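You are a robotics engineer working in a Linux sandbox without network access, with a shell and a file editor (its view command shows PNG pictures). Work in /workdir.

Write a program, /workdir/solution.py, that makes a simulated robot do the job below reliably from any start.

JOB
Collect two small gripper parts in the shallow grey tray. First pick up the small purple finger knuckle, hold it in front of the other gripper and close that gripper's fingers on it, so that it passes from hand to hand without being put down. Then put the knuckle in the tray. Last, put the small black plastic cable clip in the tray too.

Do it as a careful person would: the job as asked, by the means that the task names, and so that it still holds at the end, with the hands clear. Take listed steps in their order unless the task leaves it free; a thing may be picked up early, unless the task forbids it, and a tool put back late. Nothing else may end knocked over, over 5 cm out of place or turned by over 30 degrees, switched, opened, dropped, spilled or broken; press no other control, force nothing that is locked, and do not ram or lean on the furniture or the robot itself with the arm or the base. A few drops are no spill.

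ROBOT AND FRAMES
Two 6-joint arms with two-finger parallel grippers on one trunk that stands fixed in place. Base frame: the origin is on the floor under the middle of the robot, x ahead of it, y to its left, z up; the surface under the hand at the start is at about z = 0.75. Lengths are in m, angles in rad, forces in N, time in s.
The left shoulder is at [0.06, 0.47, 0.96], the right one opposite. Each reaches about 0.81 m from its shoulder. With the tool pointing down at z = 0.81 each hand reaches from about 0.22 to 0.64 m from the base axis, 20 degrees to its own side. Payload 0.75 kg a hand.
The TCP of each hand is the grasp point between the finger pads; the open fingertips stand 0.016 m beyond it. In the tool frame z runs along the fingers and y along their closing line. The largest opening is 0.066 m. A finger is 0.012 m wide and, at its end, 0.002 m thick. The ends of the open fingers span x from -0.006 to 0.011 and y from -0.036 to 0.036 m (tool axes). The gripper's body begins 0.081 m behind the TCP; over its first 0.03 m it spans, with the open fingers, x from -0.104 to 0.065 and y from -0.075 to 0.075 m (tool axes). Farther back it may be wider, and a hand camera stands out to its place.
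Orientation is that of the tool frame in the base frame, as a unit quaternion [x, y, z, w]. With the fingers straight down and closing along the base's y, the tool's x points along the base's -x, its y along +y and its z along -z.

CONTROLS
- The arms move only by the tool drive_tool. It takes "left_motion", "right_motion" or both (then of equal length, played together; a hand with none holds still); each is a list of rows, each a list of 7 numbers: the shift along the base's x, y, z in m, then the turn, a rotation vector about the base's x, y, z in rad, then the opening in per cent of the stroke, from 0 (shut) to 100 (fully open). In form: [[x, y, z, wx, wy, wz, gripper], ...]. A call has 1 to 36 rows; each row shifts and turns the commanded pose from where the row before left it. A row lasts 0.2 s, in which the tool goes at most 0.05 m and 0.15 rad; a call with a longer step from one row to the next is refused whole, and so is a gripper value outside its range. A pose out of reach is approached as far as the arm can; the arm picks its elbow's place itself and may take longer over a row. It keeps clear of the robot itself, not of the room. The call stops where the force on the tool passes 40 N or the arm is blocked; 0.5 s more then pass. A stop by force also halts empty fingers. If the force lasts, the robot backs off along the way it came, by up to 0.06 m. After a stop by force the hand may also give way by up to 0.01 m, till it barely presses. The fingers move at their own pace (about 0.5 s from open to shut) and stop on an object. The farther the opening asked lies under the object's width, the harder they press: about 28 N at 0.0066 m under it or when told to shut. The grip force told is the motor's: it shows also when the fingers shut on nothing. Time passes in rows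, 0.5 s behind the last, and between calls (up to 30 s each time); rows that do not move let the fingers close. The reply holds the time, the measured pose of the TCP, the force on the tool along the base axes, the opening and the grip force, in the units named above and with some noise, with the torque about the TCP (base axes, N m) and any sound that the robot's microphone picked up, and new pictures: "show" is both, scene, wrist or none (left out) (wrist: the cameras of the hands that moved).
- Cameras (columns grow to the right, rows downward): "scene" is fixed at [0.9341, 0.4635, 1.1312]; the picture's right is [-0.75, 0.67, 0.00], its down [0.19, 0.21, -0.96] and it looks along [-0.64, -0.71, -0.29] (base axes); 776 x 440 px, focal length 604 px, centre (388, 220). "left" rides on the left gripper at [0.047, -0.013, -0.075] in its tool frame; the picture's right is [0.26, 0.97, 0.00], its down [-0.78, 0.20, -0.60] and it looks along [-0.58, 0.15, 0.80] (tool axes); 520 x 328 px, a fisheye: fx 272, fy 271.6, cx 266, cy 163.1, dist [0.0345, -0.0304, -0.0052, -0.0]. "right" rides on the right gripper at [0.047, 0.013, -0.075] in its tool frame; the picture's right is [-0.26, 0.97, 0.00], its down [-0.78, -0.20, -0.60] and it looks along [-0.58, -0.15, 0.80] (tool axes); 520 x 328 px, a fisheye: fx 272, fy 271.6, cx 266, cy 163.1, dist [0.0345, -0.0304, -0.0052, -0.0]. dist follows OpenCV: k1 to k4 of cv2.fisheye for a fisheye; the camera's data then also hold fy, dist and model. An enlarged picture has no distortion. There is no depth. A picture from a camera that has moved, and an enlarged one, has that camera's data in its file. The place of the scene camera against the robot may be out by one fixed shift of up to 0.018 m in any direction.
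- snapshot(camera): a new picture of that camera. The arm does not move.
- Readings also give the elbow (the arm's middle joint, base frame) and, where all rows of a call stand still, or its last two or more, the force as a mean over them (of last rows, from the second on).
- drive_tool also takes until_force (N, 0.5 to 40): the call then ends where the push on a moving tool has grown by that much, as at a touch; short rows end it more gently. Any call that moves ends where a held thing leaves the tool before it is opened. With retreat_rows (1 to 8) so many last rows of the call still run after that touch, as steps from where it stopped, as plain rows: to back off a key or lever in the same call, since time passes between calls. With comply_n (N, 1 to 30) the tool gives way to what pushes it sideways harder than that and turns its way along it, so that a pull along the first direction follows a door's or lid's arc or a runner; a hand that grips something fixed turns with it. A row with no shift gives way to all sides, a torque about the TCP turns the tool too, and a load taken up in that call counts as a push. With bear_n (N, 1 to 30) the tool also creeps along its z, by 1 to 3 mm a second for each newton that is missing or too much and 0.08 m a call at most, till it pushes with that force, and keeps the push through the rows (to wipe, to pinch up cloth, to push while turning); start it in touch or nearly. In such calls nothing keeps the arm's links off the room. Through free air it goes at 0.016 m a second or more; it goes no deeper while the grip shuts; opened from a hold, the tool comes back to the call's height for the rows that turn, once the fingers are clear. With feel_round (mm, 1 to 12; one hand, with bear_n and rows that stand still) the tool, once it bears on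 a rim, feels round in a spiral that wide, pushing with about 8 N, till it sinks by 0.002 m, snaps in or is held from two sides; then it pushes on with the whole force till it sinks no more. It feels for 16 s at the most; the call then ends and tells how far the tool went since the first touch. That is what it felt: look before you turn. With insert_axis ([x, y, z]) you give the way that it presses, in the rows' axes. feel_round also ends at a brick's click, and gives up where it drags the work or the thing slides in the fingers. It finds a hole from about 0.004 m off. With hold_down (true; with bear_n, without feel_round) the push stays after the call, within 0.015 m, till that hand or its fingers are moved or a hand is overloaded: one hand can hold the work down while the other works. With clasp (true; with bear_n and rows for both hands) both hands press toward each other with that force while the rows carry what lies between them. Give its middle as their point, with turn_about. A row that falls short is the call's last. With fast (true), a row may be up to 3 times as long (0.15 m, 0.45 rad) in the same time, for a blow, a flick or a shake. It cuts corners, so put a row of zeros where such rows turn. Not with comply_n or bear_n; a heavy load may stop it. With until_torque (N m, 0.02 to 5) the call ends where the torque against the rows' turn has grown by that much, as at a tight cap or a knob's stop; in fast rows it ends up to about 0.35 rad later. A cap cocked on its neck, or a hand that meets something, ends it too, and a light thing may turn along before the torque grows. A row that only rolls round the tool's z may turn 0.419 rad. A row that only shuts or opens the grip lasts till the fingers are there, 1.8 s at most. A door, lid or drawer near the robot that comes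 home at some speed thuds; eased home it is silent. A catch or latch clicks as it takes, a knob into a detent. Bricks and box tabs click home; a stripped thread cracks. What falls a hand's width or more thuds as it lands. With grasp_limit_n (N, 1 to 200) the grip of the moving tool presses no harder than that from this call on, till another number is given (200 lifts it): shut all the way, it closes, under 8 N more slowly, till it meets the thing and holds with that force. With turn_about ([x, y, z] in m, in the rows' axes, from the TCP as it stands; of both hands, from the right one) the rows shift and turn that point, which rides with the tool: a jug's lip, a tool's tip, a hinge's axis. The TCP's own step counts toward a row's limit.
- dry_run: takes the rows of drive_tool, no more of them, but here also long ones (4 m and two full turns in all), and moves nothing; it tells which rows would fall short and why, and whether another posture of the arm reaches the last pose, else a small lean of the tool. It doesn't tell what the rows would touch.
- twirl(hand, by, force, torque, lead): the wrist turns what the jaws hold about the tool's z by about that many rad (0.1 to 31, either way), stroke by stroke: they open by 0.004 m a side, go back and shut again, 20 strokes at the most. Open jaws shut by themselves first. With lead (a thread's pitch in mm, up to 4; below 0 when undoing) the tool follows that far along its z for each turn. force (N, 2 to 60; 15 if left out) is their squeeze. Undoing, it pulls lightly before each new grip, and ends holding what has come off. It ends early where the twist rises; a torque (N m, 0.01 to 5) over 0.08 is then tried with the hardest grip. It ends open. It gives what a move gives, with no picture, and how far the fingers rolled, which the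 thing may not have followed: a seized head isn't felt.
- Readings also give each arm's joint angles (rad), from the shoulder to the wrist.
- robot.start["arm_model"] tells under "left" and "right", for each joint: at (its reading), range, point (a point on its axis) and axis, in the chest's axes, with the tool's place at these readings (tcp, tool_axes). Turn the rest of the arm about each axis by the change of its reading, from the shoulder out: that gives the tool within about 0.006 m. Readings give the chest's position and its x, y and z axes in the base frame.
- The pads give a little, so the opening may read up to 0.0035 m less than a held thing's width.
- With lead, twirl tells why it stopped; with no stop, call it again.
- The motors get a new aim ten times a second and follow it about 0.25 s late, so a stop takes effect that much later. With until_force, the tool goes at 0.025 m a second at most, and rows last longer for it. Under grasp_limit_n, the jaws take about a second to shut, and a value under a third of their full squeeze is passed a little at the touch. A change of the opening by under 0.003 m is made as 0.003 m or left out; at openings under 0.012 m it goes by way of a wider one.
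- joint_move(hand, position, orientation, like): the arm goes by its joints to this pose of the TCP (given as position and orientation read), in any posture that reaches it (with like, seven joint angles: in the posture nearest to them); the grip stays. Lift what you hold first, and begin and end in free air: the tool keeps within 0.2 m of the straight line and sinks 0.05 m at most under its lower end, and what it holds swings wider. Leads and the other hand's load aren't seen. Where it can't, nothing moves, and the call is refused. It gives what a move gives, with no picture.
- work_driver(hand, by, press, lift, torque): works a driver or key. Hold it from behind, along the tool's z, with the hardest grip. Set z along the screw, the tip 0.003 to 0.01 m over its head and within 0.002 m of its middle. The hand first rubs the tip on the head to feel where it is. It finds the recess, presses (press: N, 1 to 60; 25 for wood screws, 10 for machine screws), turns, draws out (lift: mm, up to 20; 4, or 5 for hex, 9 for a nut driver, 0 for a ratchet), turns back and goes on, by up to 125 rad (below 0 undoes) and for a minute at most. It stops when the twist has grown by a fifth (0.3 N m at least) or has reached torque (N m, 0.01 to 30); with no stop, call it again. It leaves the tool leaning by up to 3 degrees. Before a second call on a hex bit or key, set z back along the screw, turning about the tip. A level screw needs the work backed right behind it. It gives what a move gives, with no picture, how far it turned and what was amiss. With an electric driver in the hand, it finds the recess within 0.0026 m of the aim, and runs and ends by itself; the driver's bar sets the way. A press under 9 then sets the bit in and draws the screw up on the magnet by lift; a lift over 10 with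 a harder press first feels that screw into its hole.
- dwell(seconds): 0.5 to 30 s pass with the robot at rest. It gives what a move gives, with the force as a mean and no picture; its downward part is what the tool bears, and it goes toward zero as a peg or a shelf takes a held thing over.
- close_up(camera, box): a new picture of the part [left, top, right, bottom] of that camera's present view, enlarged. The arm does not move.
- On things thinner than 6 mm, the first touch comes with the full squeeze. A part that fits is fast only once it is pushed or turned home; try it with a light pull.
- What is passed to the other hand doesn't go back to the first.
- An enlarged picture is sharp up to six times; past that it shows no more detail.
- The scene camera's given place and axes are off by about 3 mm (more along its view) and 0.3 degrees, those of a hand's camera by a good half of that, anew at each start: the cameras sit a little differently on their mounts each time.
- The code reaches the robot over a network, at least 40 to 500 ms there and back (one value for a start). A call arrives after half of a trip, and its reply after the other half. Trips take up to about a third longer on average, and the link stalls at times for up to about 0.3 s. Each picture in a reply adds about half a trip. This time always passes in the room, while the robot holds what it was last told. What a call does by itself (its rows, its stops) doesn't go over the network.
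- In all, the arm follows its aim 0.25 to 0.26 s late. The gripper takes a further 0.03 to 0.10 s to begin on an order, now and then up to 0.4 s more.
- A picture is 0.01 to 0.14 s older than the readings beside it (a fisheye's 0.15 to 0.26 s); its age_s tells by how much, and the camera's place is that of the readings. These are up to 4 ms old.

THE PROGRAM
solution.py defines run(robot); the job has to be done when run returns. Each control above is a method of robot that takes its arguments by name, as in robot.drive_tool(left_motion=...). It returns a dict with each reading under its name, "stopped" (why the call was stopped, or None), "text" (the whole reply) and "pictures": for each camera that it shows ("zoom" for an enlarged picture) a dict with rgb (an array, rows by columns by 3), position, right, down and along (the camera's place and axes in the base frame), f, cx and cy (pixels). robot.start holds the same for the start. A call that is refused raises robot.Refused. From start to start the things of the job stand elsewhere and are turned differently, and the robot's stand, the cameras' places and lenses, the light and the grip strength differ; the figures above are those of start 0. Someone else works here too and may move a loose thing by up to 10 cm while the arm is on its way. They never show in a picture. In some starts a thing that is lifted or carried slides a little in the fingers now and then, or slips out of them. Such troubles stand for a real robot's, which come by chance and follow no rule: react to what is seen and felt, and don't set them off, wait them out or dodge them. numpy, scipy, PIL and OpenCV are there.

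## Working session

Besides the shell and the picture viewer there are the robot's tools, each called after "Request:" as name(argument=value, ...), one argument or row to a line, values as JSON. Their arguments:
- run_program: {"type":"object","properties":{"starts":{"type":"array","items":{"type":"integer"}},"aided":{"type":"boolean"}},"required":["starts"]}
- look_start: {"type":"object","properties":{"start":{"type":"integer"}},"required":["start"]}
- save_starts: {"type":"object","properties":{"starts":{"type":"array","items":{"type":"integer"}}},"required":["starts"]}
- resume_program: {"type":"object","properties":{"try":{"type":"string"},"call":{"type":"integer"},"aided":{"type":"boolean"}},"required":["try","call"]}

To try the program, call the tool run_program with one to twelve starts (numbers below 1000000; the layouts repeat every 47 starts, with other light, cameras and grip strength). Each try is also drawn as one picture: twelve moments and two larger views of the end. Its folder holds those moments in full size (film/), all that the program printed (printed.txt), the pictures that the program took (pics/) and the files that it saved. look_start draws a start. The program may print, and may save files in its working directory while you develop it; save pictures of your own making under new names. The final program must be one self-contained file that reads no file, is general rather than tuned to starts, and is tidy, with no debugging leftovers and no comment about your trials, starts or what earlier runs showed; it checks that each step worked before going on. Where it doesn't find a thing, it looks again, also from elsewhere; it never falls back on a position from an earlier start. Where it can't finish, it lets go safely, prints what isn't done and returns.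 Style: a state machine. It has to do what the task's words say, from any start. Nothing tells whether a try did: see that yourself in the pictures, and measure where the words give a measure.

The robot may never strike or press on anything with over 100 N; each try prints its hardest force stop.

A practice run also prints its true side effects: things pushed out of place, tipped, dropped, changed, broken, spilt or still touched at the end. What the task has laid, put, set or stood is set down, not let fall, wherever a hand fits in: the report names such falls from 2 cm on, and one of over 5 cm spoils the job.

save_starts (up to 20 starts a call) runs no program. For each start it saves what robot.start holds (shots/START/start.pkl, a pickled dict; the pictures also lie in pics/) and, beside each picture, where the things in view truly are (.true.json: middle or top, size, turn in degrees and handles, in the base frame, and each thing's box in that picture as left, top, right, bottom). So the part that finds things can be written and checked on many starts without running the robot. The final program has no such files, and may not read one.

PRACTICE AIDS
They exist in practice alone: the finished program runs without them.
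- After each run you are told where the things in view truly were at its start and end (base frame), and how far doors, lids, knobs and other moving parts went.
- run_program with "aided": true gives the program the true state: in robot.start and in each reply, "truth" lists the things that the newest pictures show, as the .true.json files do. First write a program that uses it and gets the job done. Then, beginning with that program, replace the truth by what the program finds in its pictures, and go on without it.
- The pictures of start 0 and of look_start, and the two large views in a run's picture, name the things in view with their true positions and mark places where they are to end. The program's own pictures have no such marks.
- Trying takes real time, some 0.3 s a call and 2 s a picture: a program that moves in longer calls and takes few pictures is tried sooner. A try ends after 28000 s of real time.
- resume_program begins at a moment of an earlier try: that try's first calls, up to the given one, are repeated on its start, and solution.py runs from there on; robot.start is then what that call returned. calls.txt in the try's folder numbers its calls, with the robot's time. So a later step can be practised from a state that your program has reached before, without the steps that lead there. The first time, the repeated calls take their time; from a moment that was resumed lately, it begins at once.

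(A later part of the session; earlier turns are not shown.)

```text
truly, at the start (base frame, m): small purple finger knuckle middle [0.339, 0.112, 0.756], turned 55.0 degrees; parts tray middle [0.513, -0.059, 0.76], turned 17.0 degrees; black cable clip middle [0.298, -0.128, 0.755], turned 179.0 degrees; large stepper motor shaft middle [0.296, -0.233, 0.809], turned to 0.0 degrees (shut 0.0, open 360.0); large stepper motor middle [0.295, -0.229, 0.775], turned 110.0 degrees; yellow motor strap middle [0.348, -0.238, 0.752], turned 63.0 degrees; brown prototype board middle [0.35, -0.162, 0.752], turned 59.0 degrees; boom signal wire middle [0.535, -0.433, 0.98]; boom servo wire middle [0.547, -0.438, 0.966]; camera head middle [0.643, -0.364, 1.034], turned to 0.0 degrees (shut 0.0, open 40.0); boom video cable middle [0.581, -0.444, 0.98]; camera head lead middle [0.626, -0.412, 1.01]; boom forearm middle [0.517, -0.508, 1.056], turned to 0.0 degrees (shut 0.0, open 25.0); boom turntable middle [0.557, -0.449, 0.852], turned to -0.0 degrees (shut 0.0, open 20.0); boom upper link middle [0.512, -0.539, 0.987], turned to -0.0 degrees (shut 0.0, open 20.0)
truly, at the end (base frame, m): small purple finger knuckle middle [0.492, -0.063, 0.76], turned -141.0 degrees; parts tray middle [0.514, -0.058, 0.76], turned 17.0 degrees; black cable clip middle [0.538, -0.047, 0.759], turned -165.0 degrees; large stepper motor shaft middle [0.296, -0.233, 0.809], turned to 0.0 degrees (shut 0.0, open 360.0); large stepper motor middle [0.295, -0.229, 0.775], turned 110.0 degrees; boom signal wire middle [0.535, -0.433, 0.98]; yellow motor strap middle [0.348, -0.238, 0.752], turned 63.0 degrees; boom servo wire middle [0.547, -0.438, 0.966]; boom forearm middle [0.517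, -0.508, 1.056], turned to 0.0 degrees (shut 0.0, open 25.0); boom upper link middle [0.512, -0.539, 0.987], turned to -0.0 degrees (shut 0.0, open 20.0); brown prototype board middle [0.35, -0.162, 0.752], turned 59.0 degrees; boom turntable middle [0.557, -0.449, 0.852], turned to -0.0 degrees (shut 0.0, open 20.0); camera head middle [0.643, -0.364, 1.034], turned to 0.0 degrees (shut 0.0, open 40.0); black base cable middle [0.548, -0.535, 0.781]; grey motor cable middle [0.569, -0.546, 0.816]; red link wire middle [0.567, -0.592, 0.822]
truly, parts that move: large stepper motor shaft turns from 0 (shut) to 360 (open) degrees: 0 at the start, 0 to 0 on the way, 0 at the end; camera head turns from 0 (shut) to 40 (open) degrees: 0 at the start, 0 to 0 on the way, 0 at the end; boom forearm turns from 0 (shut) to 25 (open) degrees: 0 at the start, 0 to 0 on the way, 0 at the end; boom turntable turns from 0 (shut) to 20 (open) degrees: -0 at the start, -0 to -0 on the way, -0 at the end; boom upper link turns from 0 (shut) to 20 (open) degrees: -0 at the start, -0 to -0 on the way, -0 at the end; press ram slides from 0 (shut) to 34 (open) mm: 0 at the start, 0 to 0 on the way, 0 at the end; press lever turns from 0 (shut) to 125 (open) degrees: -0 at the start, -0 to -0 on the way, -0 at the end
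Done: the knuckle has passed from hand to hand, and it and the clip lie in the tray.

start 27182: the program ran to its end; ended at 152 s after 91 calls; force stops 0; side effects: none; picture: runs/018_start27182/film.png
truly, at the start (base frame, m): small purple finger knuckle middle [0.347, 0.132, 0.756], turned 124.0 degrees; parts tray middle [0.571, -0.06, 0.76], turned -127.0 degrees; black cable clip middle [0.433, -0.166, 0.755], turned -19.0 degrees; large stepper motor shaft middle [0.296, -0.233, 0.809], turned to 0.0 degrees (shut 0.0, open 360.0); large stepper motor middle [0.295, -0.229, 0.775], turned 110.0 degrees; brown prototype board middle [0.35, -0.162, 0.752], turned 59.0 degrees; yellow motor strap middle [0.348, -0.238, 0.752], turned 63.0 degrees; boom signal wire middle [0.535, -0.433, 0.98]; boom servo wire middle [0.547, -0.438, 0.966]; camera head middle [0.643, -0.364, 1.034], turned to 0.0 degrees (shut 0.0, open 40.0); boom video cable middle [0.581, -0.444, 0.98]; lens focus ring middle [0.672, -0.327, 1.041], turned to 0.0 degrees (shut 0.0, open 120.0); boom forearm middle [0.517, -0.508, 1.056], turned to 0.0 degrees (shut 0.0, open 25.0); boom turntable middle [0.557, -0.449, 0.852], turned to -0.0 degrees (shut 0.0, open 20.0); boom upper link middle [0.512, -0.539, 0.987], turned to -0.0 degrees (shut 0.0, open 20.0); press lever middle [0.616, 0.43, 1.031], turned to -0.0 degrees (shut 0.0, open 125.0)
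truly, at the end (base frame, m): small purple finger knuckle middle [0.589, -0.048, 0.76], turned -158.0 degrees; parts tray middle [0.571, -0.06, 0.76], turned -127.0 degrees; black cable clip middle [0.548, -0.094, 0.759], turned 35.0 degrees; large stepper motor shaft middle [0.296, -0.233, 0.809], turned to 0.0 degrees (shut 0.0, open 360.0); large stepper motor middle [0.295, -0.229, 0.775], turned 110.0 degrees; boom signal wire middle [0.535, -0.433, 0.98]; yellow motor strap middle [0.348, -0.238, 0.752], turned 63.0 degrees; boom servo wire middle [0.547, -0.438, 0.966]; boom forearm middle [0.517, -0.508, 1.056], turned to 0.0 degrees (shut 0.0, open 25.0); brown prototype board middle [0.35, -0.162, 0.752], turned 59.0 degrees; boom upper link middle [0.512, -0.539, 0.987], turned to -0.0 degrees (shut 0.0, open 20.0); boom video cable middle [0.581, -0.444, 0.98]; boom turntable middle [0.557, -0.449, 0.852], turned to -0.0 degrees (shut 0.0, open 20.0); press lever middle [0.616, 0.43, 1.031], turned to -0.0 degrees (shut 0.0, open 125.0); camera head lead middle [0.626, -0.412, 1.01]; camera head middle [0.643, -0.364, 1.034], turned to 0.0 degrees (shut 0.0, open 40.0)
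truly, parts that move: large stepper motor shaft turns from 0 (shut) to 360 (open) degrees: 0 at the start, 0 to 0 on the way, 0 at the end; camera head turns from 0 (shut) to 40 (open) degrees: 0 at the start, 0 to 0 on the way, 0 at the end; lens focus ring turns from 0 (shut) to 120 (open) degrees: 0 at the start, 0 to 0 on the way, 0 at the end; boom forearm turns from 0 (shut) to 25 (open) degrees: 0 at the start, 0 to 0 on the way, 0 at the end; boom turntable turns from 0 (shut) to 20 (open) degrees: -0 at the start, -0 to -0 on the way, -0 at the end; boom upper link turns from 0 (shut) to 20 (open) degrees: -0 at the start, -0 to -0 on the way, -0 at the end; press lever turns from 0 (shut) to 125 (open) degrees: -0 at the start, -0 to -0 on the way, -0 at the end; press ram slides from 0 (shut) to 34 (open) mm: 0 at the start, 0 to 0 on the way, 0 at the end
pick_clip: the cable clip is no longer where it was
Done: the knuckle has passed from hand to hand, and it and the clip lie in the tray.

start 31415: the program ran to its end; ended at 35 s after 29 calls; force stops 7, the hardest at 52 N; side effects: none; picture: runs/018_start31415/film.png
truly, at the start (base frame, m): small purple finger knuckle middle [0.555, 0.078, 0.756], turned -169.0 degrees; parts tray middle [0.621, -0.04, 0.76], turned -3.0 degrees; black cable clip middle [0.356, -0.029, 0.755], turned 133.0 degrees; large stepper motor shaft middle [0.346, -0.183, 0.809], turned to 0.0 degrees (shut 0.0, open 360.0); large stepper motor middle [0.345, -0.179, 0.775], turned 110.0 degrees; brown prototype board middle [0.4, -0.112, 0.752], turned 59.0 degrees; yellow motor strap middle [0.398, -0.188, 0.752], turned 63.0 degrees; boom signal wire middle [0.585, -0.383, 0.98]; boom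 servo wire middle [0.597, -0.388, 0.966]; boom forearm middle [0.567, -0.458, 1.056], turned to 0.0 degrees (shut 0.0, open 25.0); boom video cable middle [0.631, -0.394, 0.98]; camera head middle [0.693, -0.314, 1.034], turned to 0.0 degrees (shut 0.0, open 40.0); camera head lead middle [0.676, -0.362, 1.01]; boom turntable middle [0.607, -0.399, 0.852], turned to -0.0 degrees (shut 0.0, open 20.0); boom upper link middle [0.562, -0.489, 0.987], turned to -0.0 degrees (shut 0.0, open 20.0); lens focus ring middle [0.722, -0.277, 1.041], turned to 0.0 degrees (shut 0.0, open 120.0)
truly, at the end (base frame, m): small purple finger knuckle middle [0.555, 0.078, 0.756], turned -169.0 degrees; parts tray middle [0.621, -0.04, 0.76], turned -3.0 degrees; black cable clip middle [0.356, -0.029, 0.755], turned 133.0 degrees; large stepper motor shaft middle [0.346, -0.183, 0.809], turned to 0.0 degrees (shut 0.0, open 360.0); large stepper motor middle [0.345, -0.179, 0.775], turned 110.0 degrees; boom signal wire middle [0.585, -0.383, 0.98]; yellow motor strap middle [0.398, -0.188, 0.752], turned 63.0 degrees; boom forearm middle [0.567, -0.458, 1.056], turned to 0.0 degrees (shut 0.0, open 25.0); boom servo wire middle [0.597, -0.388, 0.966]; boom upper link middle [0.562, -0.489, 0.987], turned to -0.0 degrees (shut 0.0, open 20.0); boom video cable middle [0.631, -0.394, 0.98]; brown prototype board middle [0.4, -0.112, 0.752], turned 59.0 degrees; boom turntable middle [0.607, -0.399, 0.852], turned to -0.0 degrees (shut 0.0, open 20.0); camera head lead middle [0.676, -0.362, 1.01]; press lever middle [0.666, 0.48, 1.031], turned to -0.0 degrees (shut 0.0, open 125.0); camera head middle [0.693, -0.314, 1.034], turned to 0.0 degrees (shut 0.0, open 40.0)
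truly, parts that move: large stepper motor shaft turns from 0 (shut) to 360 (open) degrees: 0 at the start, 0 to 0 on the way, 0 at the end; boom forearm turns from 0 (shut) to 25 (open) degrees: 0 at the start, 0 to 0 on the way, 0 at the end; camera head turns from 0 (shut) to 40 (open) degrees: 0 at the start, 0 to 0 on the way, 0 at the end; boom turntable turns from 0 (shut) to 20 (open) degrees: -0 at the start, -0 to -0 on the way, -0 at the end; boom upper link turns from 0 (shut) to 20 (open) degrees: -0 at the start, -0 to -0 on the way, -0 at the end; lens focus ring turns from 0 (shut) to 120 (open) degrees: 0 at the start, 0 to 0 on the way, 0 at the end; press lever turns from 0 (shut) to 125 (open) degrees: -0 at the start, -0 to -0 on the way, -0 at the end; press ram slides from 0 (shut) to 34 (open) mm: 0 at the start, 0 to 0 on the way, 0 at the end
pick_knuckle: the left arm was stopped: stopped in row 22 (left hand): the force on the tool passed its limit at 46 N (the readings are from after the stop); the commanded pose is now the measured one
pick_knuckle: the left arm was stopped: stopped in row 4 (left hand): the force on the tool passed its limit at 52 N (the readings are from after the stop); the commanded pose is now the measured one
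pick_knuckle: the left arm was stopped: stopped in row 4 (left hand): the force on the tool passed its limit at 50 N (the readings are from after the stop); the commanded pose is now the measured one
pick_knuckle: the left arm was stopped: stopped in row 4 (left hand): the force on the tool passed its limit at 48 N (the readings are from after the stop); the commanded pose is now the measured one
pick_knuckle: the left arm was stopped: stopped in row 4 (left hand): the force on the tool passed its limit at 42 N (the readings are from after the stop); the commanded pose is now the measured one
pick_knuckle: the left arm was stopped: stopped in row 4 (left hand): the force on the tool passed its limit at 46 N (the readings are from after the stop); the commanded pose is now the measured one
pick_knuckle: the left arm was stopped: stopped in row 3 (left hand): the force on the tool passed its limit at 40 N (the readings are from after the stop); the commanded pose is now the measured one
Not done: passing the knuckle from hand to hand; putting the knuckle in the tray; putting the cable clip in the tray

start 50505: the program ran to its end; ended at 202 s after 107 calls; force stops 0; side effects: none; picture: runs/018_start50505/film.png
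truly, at the start (base frame, m): small purple finger knuckle middle [0.358, 0.129, 0.756], turned -109.0 degrees; parts tray middle [0.508, -0.176, 0.76], turned -125.0 degrees; black cable clip middle [0.427, -0.038, 0.755], turned 119.0 degrees; large stepper motor shaft middle [0.296, -0.183, 0.809], turned to 0.0 degrees (shut 0.0, open 360.0); large stepper motor middle [0.295, -0.179, 0.775], turned 110.0 degrees; brown prototype board middle [0.35, -0.112, 0.752], turned 59.0 degrees; yellow motor strap middle [0.348, -0.188, 0.752], turned 63.0 degrees; boom signal wire middle [0.535, -0.383, 0.98]; boom servo wire middle [0.547, -0.388, 0.966]; boom forearm middle [0.517, -0.458, 1.056], turned to 0.0 degrees (shut 0.0, open 25.0); camera head middle [0.643, -0.314, 1.034], turned to 0.0 degrees (shut 0.0, open 40.0); boom video cable middle [0.581, -0.394, 0.98]; lens focus ring middle [0.672, -0.277, 1.041], turned to 0.0 degrees (shut 0.0, open 120.0); camera head lead middle [0.626, -0.362, 1.01]
truly, at the end (base frame, m): small purple finger knuckle middle [0.5, -0.199, 0.76], turned -148.0 degrees; parts tray middle [0.509, -0.176, 0.76], turned -125.0 degrees; black cable clip middle [0.524, -0.149, 0.759], turned 34.0 degrees; boom signal wire middle [0.535, -0.383, 0.98]; large stepper motor shaft middle [0.296, -0.183, 0.809], turned to 0.0 degrees (shut 0.0, open 360.0); boom servo wire middle [0.547, -0.388, 0.966]; boom forearm middle [0.517, -0.458, 1.056], turned to 0.0 degrees (shut 0.0, open 25.0); boom upper link middle [0.512, -0.489, 0.987], turned to -0.0 degrees (shut 0.0, open 20.0); large stepper motor middle [0.295, -0.179, 0.775], turned 110.0 degrees; boom video cable middle [0.581, -0.394, 0.98]; yellow motor strap middle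 [0.348, -0.188, 0.752], turned 63.0 degrees; boom turntable middle [0.557, -0.399, 0.852], turned to -0.0 degrees (shut 0.0, open 20.0); camera head lead middle [0.626, -0.362, 1.01]; brown prototype board middle [0.35, -0.112, 0.752], turned 59.0 degrees; camera head middle [0.643, -0.314, 1.034], turned to 0.0 degrees (shut 0.0, open 40.0); grey motor cable middle [0.569, -0.496, 0.816]
truly, parts that move: large stepper motor shaft turns from 0 (shut) to 360 (open) degrees: 0 at the start, 0 to 0 on the way, 0 at the end; boom forearm turns from 0 (shut) to 25 (open) degrees: 0 at the start, 0 to 0 on the way, 0 at the end; camera head turns from 0 (shut) to 40 (open) degrees: 0 at the start, 0 to 0 on the way, 0 at the end; lens focus ring turns from 0 (shut) to 120 (open) degrees: 0 at the start, 0 to 0 on the way, 0 at the end; boom upper link turns from 0 (shut) to 20 (open) degrees: -0 at the start, -0 to -0 on the way, -0 at the end; boom turntable turns from 0 (shut) to 20 (open) degrees: -0 at the start, -0 to -0 on the way, -0 at the end; press ram slides from 0 (shut) to 34 (open) mm: 0 at the start, 0 to 0 on the way, 0 at the end
pick_clip: the cable clip is no longer where it was
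Done: the knuckle has passed from hand to hand, and it and the clip lie in the tray.

start 86420: the program ran to its end; ended at 174 s after 87 calls; force stops 0; side effects: none; picture: runs/018_start86420/film.png
truly, at the start (base frame, m): small purple finger knuckle middle [0.325, 0.09, 0.756], turned -8.0 degrees; parts tray middle [0.511, 0.075, 0.76], turned -52.0 degrees; black cable clip middle [0.304, 0.015, 0.755], turned -5.0 degrees; large stepper motor shaft middle [0.296, -0.183, 0.809], turned to 0.0 degrees (shut 0.0, open 360.0); large stepper motor middle [0.295, -0.179, 0.775], turned 110.0 degrees; press lever middle [0.616, 0.48, 1.031], turned to -0.0 degrees (shut 0.0, open 125.0); brown prototype board middle [0.35, -0.112, 0.752], turned 59.0 degrees; yellow motor strap middle [0.348, -0.188, 0.752], turned 63.0 degrees; boom signal wire middle [0.535, -0.383, 0.98]; press ram middle [0.69, 0.44, 0.903], slid to 0.0 (shut 0.0, open 0.034); boom servo wire middle [0.547, -0.388, 0.966]; camera head middle [0.643, -0.314, 1.034], turned to 0.0 degrees (shut 0.0, open 40.0); boom video cable middle [0.581, -0.394, 0.98]; lens focus ring middle [0.672, -0.277, 1.041], turned to 0.0 degrees (shut 0.0, open 120.0); camera head lead middle [0.626, -0.362, 1.01]; boom forearm middle [0.517, -0.458, 1.056], turned to 0.0 degrees (shut 0.0, open 25.0)
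truly, at the end (base frame, m): small purple finger knuckle middle [0.529, 0.047, 0.76], turned 124.0 degrees; parts tray middle [0.512, 0.074, 0.76], turned -52.0 degrees; black cable clip middle [0.485, 0.107, 0.759], turned -44.0 degrees; boom signal wire middle [0.535, -0.383, 0.98]; large stepper motor shaft middle [0.296, -0.183, 0.809], turned to 0.0 degrees (shut 0.0, open 360.0); boom servo wire middle [0.547, -0.388, 0.966]; boom forearm middle [0.517, -0.458, 1.056], turned to 0.0 degrees (shut 0.0, open 25.0); boom upper link middle [0.512, -0.489, 0.987], turned to -0.0 degrees (shut 0.0, open 20.0); large stepper motor middle [0.295, -0.179, 0.775], turned 110.0 degrees; boom video cable middle [0.581, -0.394, 0.98]; yellow motor strap middle [0.348, -0.188, 0.752], turned 63.0 degrees; boom turntable middle [0.557, -0.399, 0.852], turned to -0.0 degrees (shut 0.0, open 20.0); camera head lead middle [0.626, -0.362, 1.01]; brown prototype board middle [0.35, -0.112, 0.752], turned 59.0 degrees; camera head middle [0.643, -0.314, 1.034], turned to 0.0 degrees (shut 0.0, open 40.0); grey motor cable middle [0.569, -0.496, 0.816]
truly, parts that move: large stepper motor shaft turns from 0 (shut) to 360 (open) degrees: 0 at the start, 0 to 0 on the way, 0 at the end; press lever turns from 0 (shut) to 125 (open) degrees: -0 at the start, -0 to -0 on the way, -0 at the end; press ram slides from 0 (shut) to 34 (open) mm: 0 at the start, 0 to 0 on the way, 0 at the end; camera head turns from 0 (shut) to 40 (open) degrees: 0 at the start, 0 to 0 on the way, 0 at the end; lens focus ring turns from 0 (shut) to 120 (open) degrees: 0 at the start, 0 to 0 on the way, 0 at the end; boom forearm turns from 0 (shut) to 25 (open) degrees: 0 at the start, 0 to 0 on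 the way, 0 at the end; boom turntable turns from 0 (shut) to 20 (open) degrees: -0 at the start, -0 to -0 on the way, -0 at the end; boom upper link turns from 0 (shut) to 20 (open) degrees: -0 at the start, -0 to -0 on the way, -0 at the end
Done: the knuckle has passed from hand to hand, and it and the clip lie in the tray.

start 123456: the program ran to its end; ended at 144 s after 90 calls; force stops 0; side effects: none; picture: runs/018_start123456/film.png
truly, at the start (base frame, m): small purple finger knuckle middle [0.325, 0.09, 0.756], turned -8.0 degrees; parts tray middle [0.511, 0.075, 0.76], turned -52.0 degrees; black cable clip middle [0.304, 0.015, 0.755], turned -5.0 degrees; large stepper motor shaft middle [0.296, -0.183, 0.809], turned to 0.0 degrees (shut 0.0, open 360.0); brown prototype board middle [0.35, -0.111, 0.752], turned 59.0 degrees; large stepper motor middle [0.295, -0.179, 0.775], turned 110.0 degrees; yellow motor strap middle [0.348, -0.187, 0.752], turned 63.0 degrees; press ram middle [0.69, 0.44, 0.903], slid to 0.0 (shut 0.0, open 0.034); camera head middle [0.643, -0.314, 1.034], turned to 0.0 degrees (shut 0.0, open 40.0); mug middle [0.77, 0.26, 0.797], turned 60.0 degrees; boom turntable middle [0.557, -0.399, 0.852], turned to -0.0 degrees (shut 0.0, open 20.0); boom forearm middle [0.517, -0.458, 1.056], turned to 0.0 degrees (shut 0.0, open 25.0)
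truly, at the end (base frame, m): small purple finger knuckle middle [0.493, 0.093, 0.76], turned 136.0 degrees; parts tray middle [0.511, 0.075, 0.76], turned -52.0 degrees; black cable clip middle [0.523, 0.04, 0.759], turned -47.0 degrees; boom signal wire middle [0.535, -0.383, 0.98]; large stepper motor shaft middle [0.296, -0.183, 0.809], turned to 0.0 degrees (shut 0.0, open 360.0); boom servo wire middle [0.547, -0.388, 0.966]; boom forearm middle [0.517, -0.458, 1.056], turned to 0.0 degrees (shut 0.0, open 25.0); boom upper link middle [0.512, -0.489, 0.987], turned to -0.0 degrees (shut 0.0, open 20.0); large stepper motor middle [0.295, -0.179, 0.775], turned 110.0 degrees; boom video cable middle [0.581, -0.394, 0.98]; yellow motor strap middle [0.348, -0.187, 0.752], turned 63.0 degrees; boom turntable middle [0.557, -0.399, 0.852], turned to -0.0 degrees (shut 0.0, open 20.0); camera head lead middle [0.626, -0.362, 1.01]; brown prototype board middle [0.35, -0.111, 0.752], turned 59.0 degrees; camera head middle [0.643, -0.314, 1.034], turned to 0.0 degrees (shut 0.0, open 40.0); orange motor wire middle [0.579, -0.482, 0.805]
truly, parts that move: large stepper motor shaft turns from 0 (shut) to 360 (open) degrees: 0 at the start, 0 to 0 on the way, 0 at the end; press ram slides from 0 (shut) to 34 (open) mm: 0 at the start, 0 to 0 on the way, 0 at the end; camera head turns from 0 (shut) to 40 (open) degrees: 0 at the start, 0 to 0 on the way, 0 at the end; boom turntable turns from 0 (shut) to 20 (open) degrees: -0 at the start, -0 to -0 on the way, -0 at the end; boom forearm turns from 0 (shut) to 25 (open) degrees: 0 at the start, 0 to 0 on the way, 0 at the end; press lever turns from 0 (shut) to 125 (open) degrees: -0 at the start, -0 to -0 on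 the way, -0 at the end; boom upper link turns from 0 (shut) to 20 (open) degrees: -0 at the start, -0 to -0 on the way, -0 at the end
Done: the knuckle has passed from hand to hand, and it and the clip lie in the tray.

start 424242: the program ran to its end; ended at 167 s after 102 calls; force stops 0; side effects: none; picture: runs/018_start424242/film.png
truly, at the start (base frame, m): small purple finger knuckle middle [0.491, 0.144, 0.756], turned -46.0 degrees; parts tray middle [0.564, -0.149, 0.76], turned -157.0 degrees; black cable clip middle [0.408, -0.153, 0.755], turned -12.0 degrees; large stepper motor shaft middle [0.296, -0.183, 0.809], turned to 0.0 degrees (shut 0.0, open 360.0); large stepper motor middle [0.295, -0.179, 0.775], turned 110.0 degrees; yellow motor strap middle [0.348, -0.188, 0.752], turned 63.0 degrees; boom signal wire middle [0.535, -0.383, 0.98]; brown prototype board middle [0.35, -0.112, 0.752], turned 59.0 degrees; boom servo wire middle [0.547, -0.388, 0.966]; boom video cable middle [0.581, -0.394, 0.98]; camera head middle [0.643, -0.314, 1.034], turned to 0.0 degrees (shut 0.0, open 40.0); camera head lead middle [0.626, -0.362, 1.01]; lens focus ring middle [0.672, -0.277, 1.041], turned to 0.0 degrees (shut 0.0, open 120.0); boom forearm middle [0.517, -0.458, 1.056], turned to 0.0 degrees (shut 0.0, open 25.0); boom turntable middle [0.557, -0.399, 0.852], turned to -0.0 degrees (shut 0.0, open 20.0); boom upper link middle [0.512, -0.489, 0.987], turned to -0.0 degrees (shut 0.0, open 20.0)
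truly, at the end (base frame, m): small purple finger knuckle middle [0.594, -0.141, 0.76], turned -151.0 degrees; parts tray middle [0.564, -0.149, 0.76], turned -157.0 degrees; black cable clip middle [0.534, -0.162, 0.759], turned 26.0 degrees; large stepper motor shaft middle [0.296, -0.183, 0.809], turned to 0.0 degrees (shut 0.0, open 360.0); boom signal wire middle [0.535, -0.383, 0.98]; boom servo wire middle [0.547, -0.388, 0.966]; boom forearm middle [0.517, -0.458, 1.056], turned to 0.0 degrees (shut 0.0, open 25.0); boom upper link middle [0.512, -0.489, 0.987], turned to -0.0 degrees (shut 0.0, open 20.0); large stepper motor middle [0.295, -0.179, 0.775], turned 110.0 degrees; yellow motor strap middle [0.348, -0.188, 0.752], turned 63.0 degrees; boom video cable middle [0.581, -0.394, 0.98]; boom turntable middle [0.557, -0.399, 0.852], turned to -0.0 degrees (shut 0.0, open 20.0); camera head lead middle [0.626, -0.362, 1.01]; brown prototype board middle [0.35, -0.112, 0.752], turned 59.0 degrees; camera head middle [0.643, -0.314, 1.034], turned to 0.0 degrees (shut 0.0, open 40.0); grey motor cable middle [0.569, -0.496, 0.816]
truly, parts that move: large stepper motor shaft turns from 0 (shut) to 360 (open) degrees: 0 at the start, 0 to 0 on the way, 0 at the end; camera head turns from 0 (shut) to 40 (open) degrees: 0 at the start, 0 to 0 on the way, 0 at the end; lens focus ring turns from 0 (shut) to 120 (open) degrees: 0 at the start, 0 to 0 on the way, 0 at the end; boom forearm turns from 0 (shut) to 25 (open) degrees: 0 at the start, 0 to 0 on the way, 0 at the end; boom turntable turns from 0 (shut) to 20 (open) degrees: -0 at the start, -0 to -0 on the way, -0 at the end; boom upper link turns from 0 (shut) to 20 (open) degrees: -0 at the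 start, -0 to -0 on the way, -0 at the end
Done: the knuckle has passed from hand to hand, and it and the clip lie in the tray.

start 600613: the program ran to its end; ended at 142 s after 74 calls; force stops 0; side effects: none; picture: runs/018_start600613/film.png
truly, at the start (base frame, m): small purple finger knuckle middle [0.421, 0.026, 0.756], turned -121.0 degrees; parts tray middle [0.603, -0.077, 0.76], turned 2.0 degrees; black cable clip middle [0.44, -0.09, 0.755], turned 136.0 degrees; large stepper motor shaft middle [0.296, -0.233, 0.809], turned to 0.0 degrees (shut 0.0, open 360.0); boom signal wire middle [0.535, -0.433, 0.98]; boom servo wire middle [0.547, -0.438, 0.966]; large stepper motor middle [0.295, -0.229, 0.775], turned 110.0 degrees; boom forearm middle [0.517, -0.508, 1.056], turned to 0.0 degrees (shut 0.0, open 25.0); camera head middle [0.643, -0.364, 1.034], turned to 0.0 degrees (shut 0.0, open 40.0); yellow motor strap middle [0.348, -0.237, 0.752], turned 63.0 degrees; boom video cable middle [0.581, -0.444, 0.98]; brown prototype board middle [0.35, -0.161, 0.752], turned 59.0 degrees; lens focus ring middle [0.672, -0.327, 1.041], turned to 0.0 degrees (shut 0.0, open 120.0); camera head lead middle [0.626, -0.412, 1.01]; boom upper link middle [0.512, -0.539, 0.987], turned to -0.0 degrees (shut 0.0, open 20.0); boom turntable middle [0.557, -0.449, 0.852], turned to -0.0 degrees (shut 0.0, open 20.0)
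truly, at the end (base frame, m): small purple finger knuckle middle [0.625, -0.077, 0.76], turned -122.0 degrees; parts tray middle [0.603, -0.077, 0.76], turned 2.0 degrees; black cable clip middle [0.573, -0.079, 0.759], turned -175.0 degrees; large stepper motor shaft middle [0.296, -0.233, 0.809], turned to 0.0 degrees (shut 0.0, open 360.0); large stepper motor middle [0.295, -0.229, 0.775], turned 110.0 degrees; boom signal wire middle [0.535, -0.433, 0.98]; yellow motor strap middle [0.348, -0.237, 0.752], turned 63.0 degrees; boom servo wire middle [0.547, -0.438, 0.966]; boom forearm middle [0.517, -0.508, 1.056], turned to 0.0 degrees (shut 0.0, open 25.0); boom upper link middle [0.512, -0.539, 0.987], turned to -0.0 degrees (shut 0.0, open 20.0); brown prototype board middle [0.35, -0.161, 0.752], turned 59.0 degrees; boom video cable middle [0.581, -0.444, 0.98]; boom turntable middle [0.557, -0.449, 0.852], turned to -0.0 degrees (shut 0.0, open 20.0); camera head lead middle [0.626, -0.412, 1.01]; camera head middle [0.643, -0.364, 1.034], turned to 0.0 degrees (shut 0.0, open 40.0); lens focus ring middle [0.672, -0.327, 1.041], turned to 0.0 degrees (shut 0.0, open 120.0)
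truly, parts that move: large stepper motor shaft turns from 0 (shut) to 360 (open) degrees: 0 at the start, 0 to 0 on the way, 0 at the end; boom forearm turns from 0 (shut) to 25 (open) degrees: 0 at the start, 0 to 0 on the way, 0 at the end; camera head turns from 0 (shut) to 40 (open) degrees: 0 at the start, 0 to 0 on the way, 0 at the end; lens focus ring turns from 0 (shut) to 120 (open) degrees: 0 at the start, 0 to 0 on the way, 0 at the end; boom upper link turns from 0 (shut) to 20 (open) degrees: -0 at the start, -0 to -0 on the way, -0 at the end; boom turntable turns from 0 (shut) to 20 (open) degrees: -0 at the start, -0 to -0 on the way, -0 at the end; press lever turns from 0 (shut) to 125 (open) degrees: -0 at the start, -0 to -0 on the way, -0 at the end; press ram slides from 0 (shut) to 34 (open) mm: 0 at the start, 0 to 0 on the way, 0 at the end
Done: the knuckle has passed from hand to hand, and it and the clip lie in the tray.

start 918273: the program ran to its end; ended at 132 s after 86 calls; force stops 0; side effects: none; picture: runs/018_start918273/film.png
truly, at the start (base frame, m): small purple finger knuckle middle [0.325, 0.09, 0.756], turned -8.0 degrees; parts tray middle [0.511, 0.075, 0.76], turned -52.0 degrees; black cable clip middle [0.304, 0.015, 0.755], turned -5.0 degrees; large stepper motor shaft middle [0.296, -0.183, 0.809], turned to 0.0 degrees (shut 0.0, open 360.0); brown prototype board middle [0.35, -0.112, 0.752], turned 59.0 degrees; large stepper motor middle [0.295, -0.179, 0.775], turned 110.0 degrees; yellow motor strap middle [0.348, -0.188, 0.752], turned 63.0 degrees; boom servo wire middle [0.547, -0.388, 0.966]; camera head middle [0.643, -0.314, 1.034], turned to 0.0 degrees (shut 0.0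, open 40.0); lens focus ring middle [0.672, -0.277, 1.041], turned to 0.0 degrees (shut 0.0, open 120.0); press lever middle [0.616, 0.48, 1.031], turned to -0.0 degrees (shut 0.0, open 125.0); camera head lead middle [0.626, -0.362, 1.01]; boom turntable middle [0.557, -0.399, 0.852], turned to -0.0 degrees (shut 0.0, open 20.0); boom forearm middle [0.517, -0.458, 1.056], turned to 0.0 degrees (shut 0.0, open 25.0); press ram middle [0.69, 0.44, 0.903], slid to 0.0 (shut 0.0, open 0.034); boom upper link middle [0.512, -0.489, 0.987], turned to -0.0 degrees (shut 0.0, open 20.0)
truly, at the end (base frame, m): small purple finger knuckle middle [0.535, 0.054, 0.76], turned 136.0 degrees; parts tray middle [0.512, 0.074, 0.76], turned -52.0 degrees; black cable clip middle [0.484, 0.103, 0.759], turned -44.0 degrees; boom signal wire middle [0.535, -0.383, 0.98]; large stepper motor shaft middle [0.296, -0.183, 0.809], turned to 0.0 degrees (shut 0.0, open 360.0); boom servo wire middle [0.547, -0.388, 0.966]; boom forearm middle [0.517, -0.458, 1.056], turned to 0.0 degrees (shut 0.0, open 25.0); boom upper link middle [0.512, -0.489, 0.987], turned to -0.0 degrees (shut 0.0, open 20.0); large stepper motor middle [0.295, -0.179, 0.775], turned 110.0 degrees; boom video cable middle [0.581, -0.394, 0.98]; yellow motor strap middle [0.348, -0.188, 0.752], turned 63.0 degrees; boom turntable middle [0.557, -0.399, 0.852], turned to -0.0 degrees (shut 0.0, open 20.0); camera head lead middle [0.626, -0.362, 1.01]; brown prototype board middle [0.35, -0.112, 0.752], turned 59.0 degrees; camera head middle [0.643, -0.314, 1.034], turned to 0.0 degrees (shut 0.0, open 40.0); press lever middle [0.616, 0.48, 1.031], turned to -0.0 degrees (shut 0.0, open 125.0)
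truly, parts that move: large stepper motor shaft turns from 0 (shut) to 360 (open) degrees: 0 at the start, 0 to 0 on the way, 0 at the end; camera head turns from 0 (shut) to 40 (open) degrees: 0 at the start, 0 to 0 on the way, 0 at the end; lens focus ring turns from 0 (shut) to 120 (open) degrees: 0 at the start, 0 to 0 on the way, 0 at the end; press lever turns from 0 (shut) to 125 (open) degrees: -0 at the start, -0 to -0 on the way, -0 at the end; boom turntable turns from 0 (shut) to 20 (open) degrees: -0 at the start, -0 to -0 on the way, -0 at the end; boom forearm turns from 0 (shut) to 25 (open) degrees: 0 at the start, 0 to 0 on the way, 0 at the end; press ram slides from 0 (shut) to 34 (open) mm: 0 at the start, 0 to 0 on the way, 0 at the end; boom upper link turns from 0 (shut) to 20 (open) degrees: -0 at the start, -0 to -0 on the way, -0 at the end
Done: the knuckle has passed from hand to hand, and it and the clip lie in the tray.
```

```bash
cd /workdir; ls; ls runs | tail -20; cat runs/018_start31415/printed.txt; cat runs/018_start31415/calls.txt
```

```text
dev
pics
runs
shots
solution.py
start0
view
017_start151
017_start159
017_start171
017_start185
017_start186
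017_start20417
017_start333333
017_start765432
018_start12345
018_start123456
018_start27182
018_start31415
018_start424242
018_start4710
018_start50505
018_start5082
018_start600613
018_start86420
018_start918273
018_start9917
pick_knuckle: the left arm was stopped: stopped in row 22 (left hand): the force on the tool passed its limit at 46 N (the readings are from after the stop); the commanded pose is now the measured one
pick_knuckle: the left arm was stopped: stopped in row 4 (left hand): the force on the tool passed its limit at 52 N (the readings are from after the stop); the commanded pose is now the measured one
pick_knuckle: the left arm was stopped: stopped in row 4 (left hand): the force on the tool passed its limit at 50 N (the readings are from after the stop); the commanded pose is now the measured one
pick_knuckle: the left arm was stopped: stopped in row 4 (left hand): the force on the tool passed its limit at 48 N (the readings are from after the stop); the commanded pose is now the measured one
pick_knuckle: the left arm was stopped: stopped in row 4 (left hand): the force on the tool passed its limit at 42 N (the readings are from after the stop); the commanded pose is now the measured one
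pick_knuckle: the left arm was stopped: stopped in row 4 (left hand): the force on the tool passed its limit at 46 N (the readings are from after the stop); the commanded pose is now the measured one
pick_knuckle: the left arm was stopped: stopped in row 3 (left hand): the force on the tool passed its limit at 40 N (the readings are from after the stop); the commanded pose is now the measured one
Not done: passing the knuckle from hand to hand; putting the knuckle in the tray; putting the cable clip in the tray
1 0.2 s close_up
2 0.6 s close_up
3 1.1 s snapshot
4 1.5 s snapshot
5 1.9 s close_up
6 5.5 s drive_tool
7 10.6 s drive_tool
8 10.9 s snapshot
9 11.3 s close_up
10 13.5 s drive_tool
11 13.8 s snapshot
12 14.2 s snapshot
13 14.6 s close_up
14 16.8 s drive_tool
15 17.1 s snapshot
16 17.5 s close_up
17 19.8 s drive_tool
18 20.1 s snapshot
19 20.5 s close_up
20 22.6 s drive_tool
21 22.9 s snapshot
22 23.3 s snapshot
23 23.7 s close_up
24 25.9 s drive_tool
25 26.1 s snapshot
26 26.6 s close_up
27 28.7 s drive_tool
28 33.0 s drive_tool
29 34.8 s drive_tool
```

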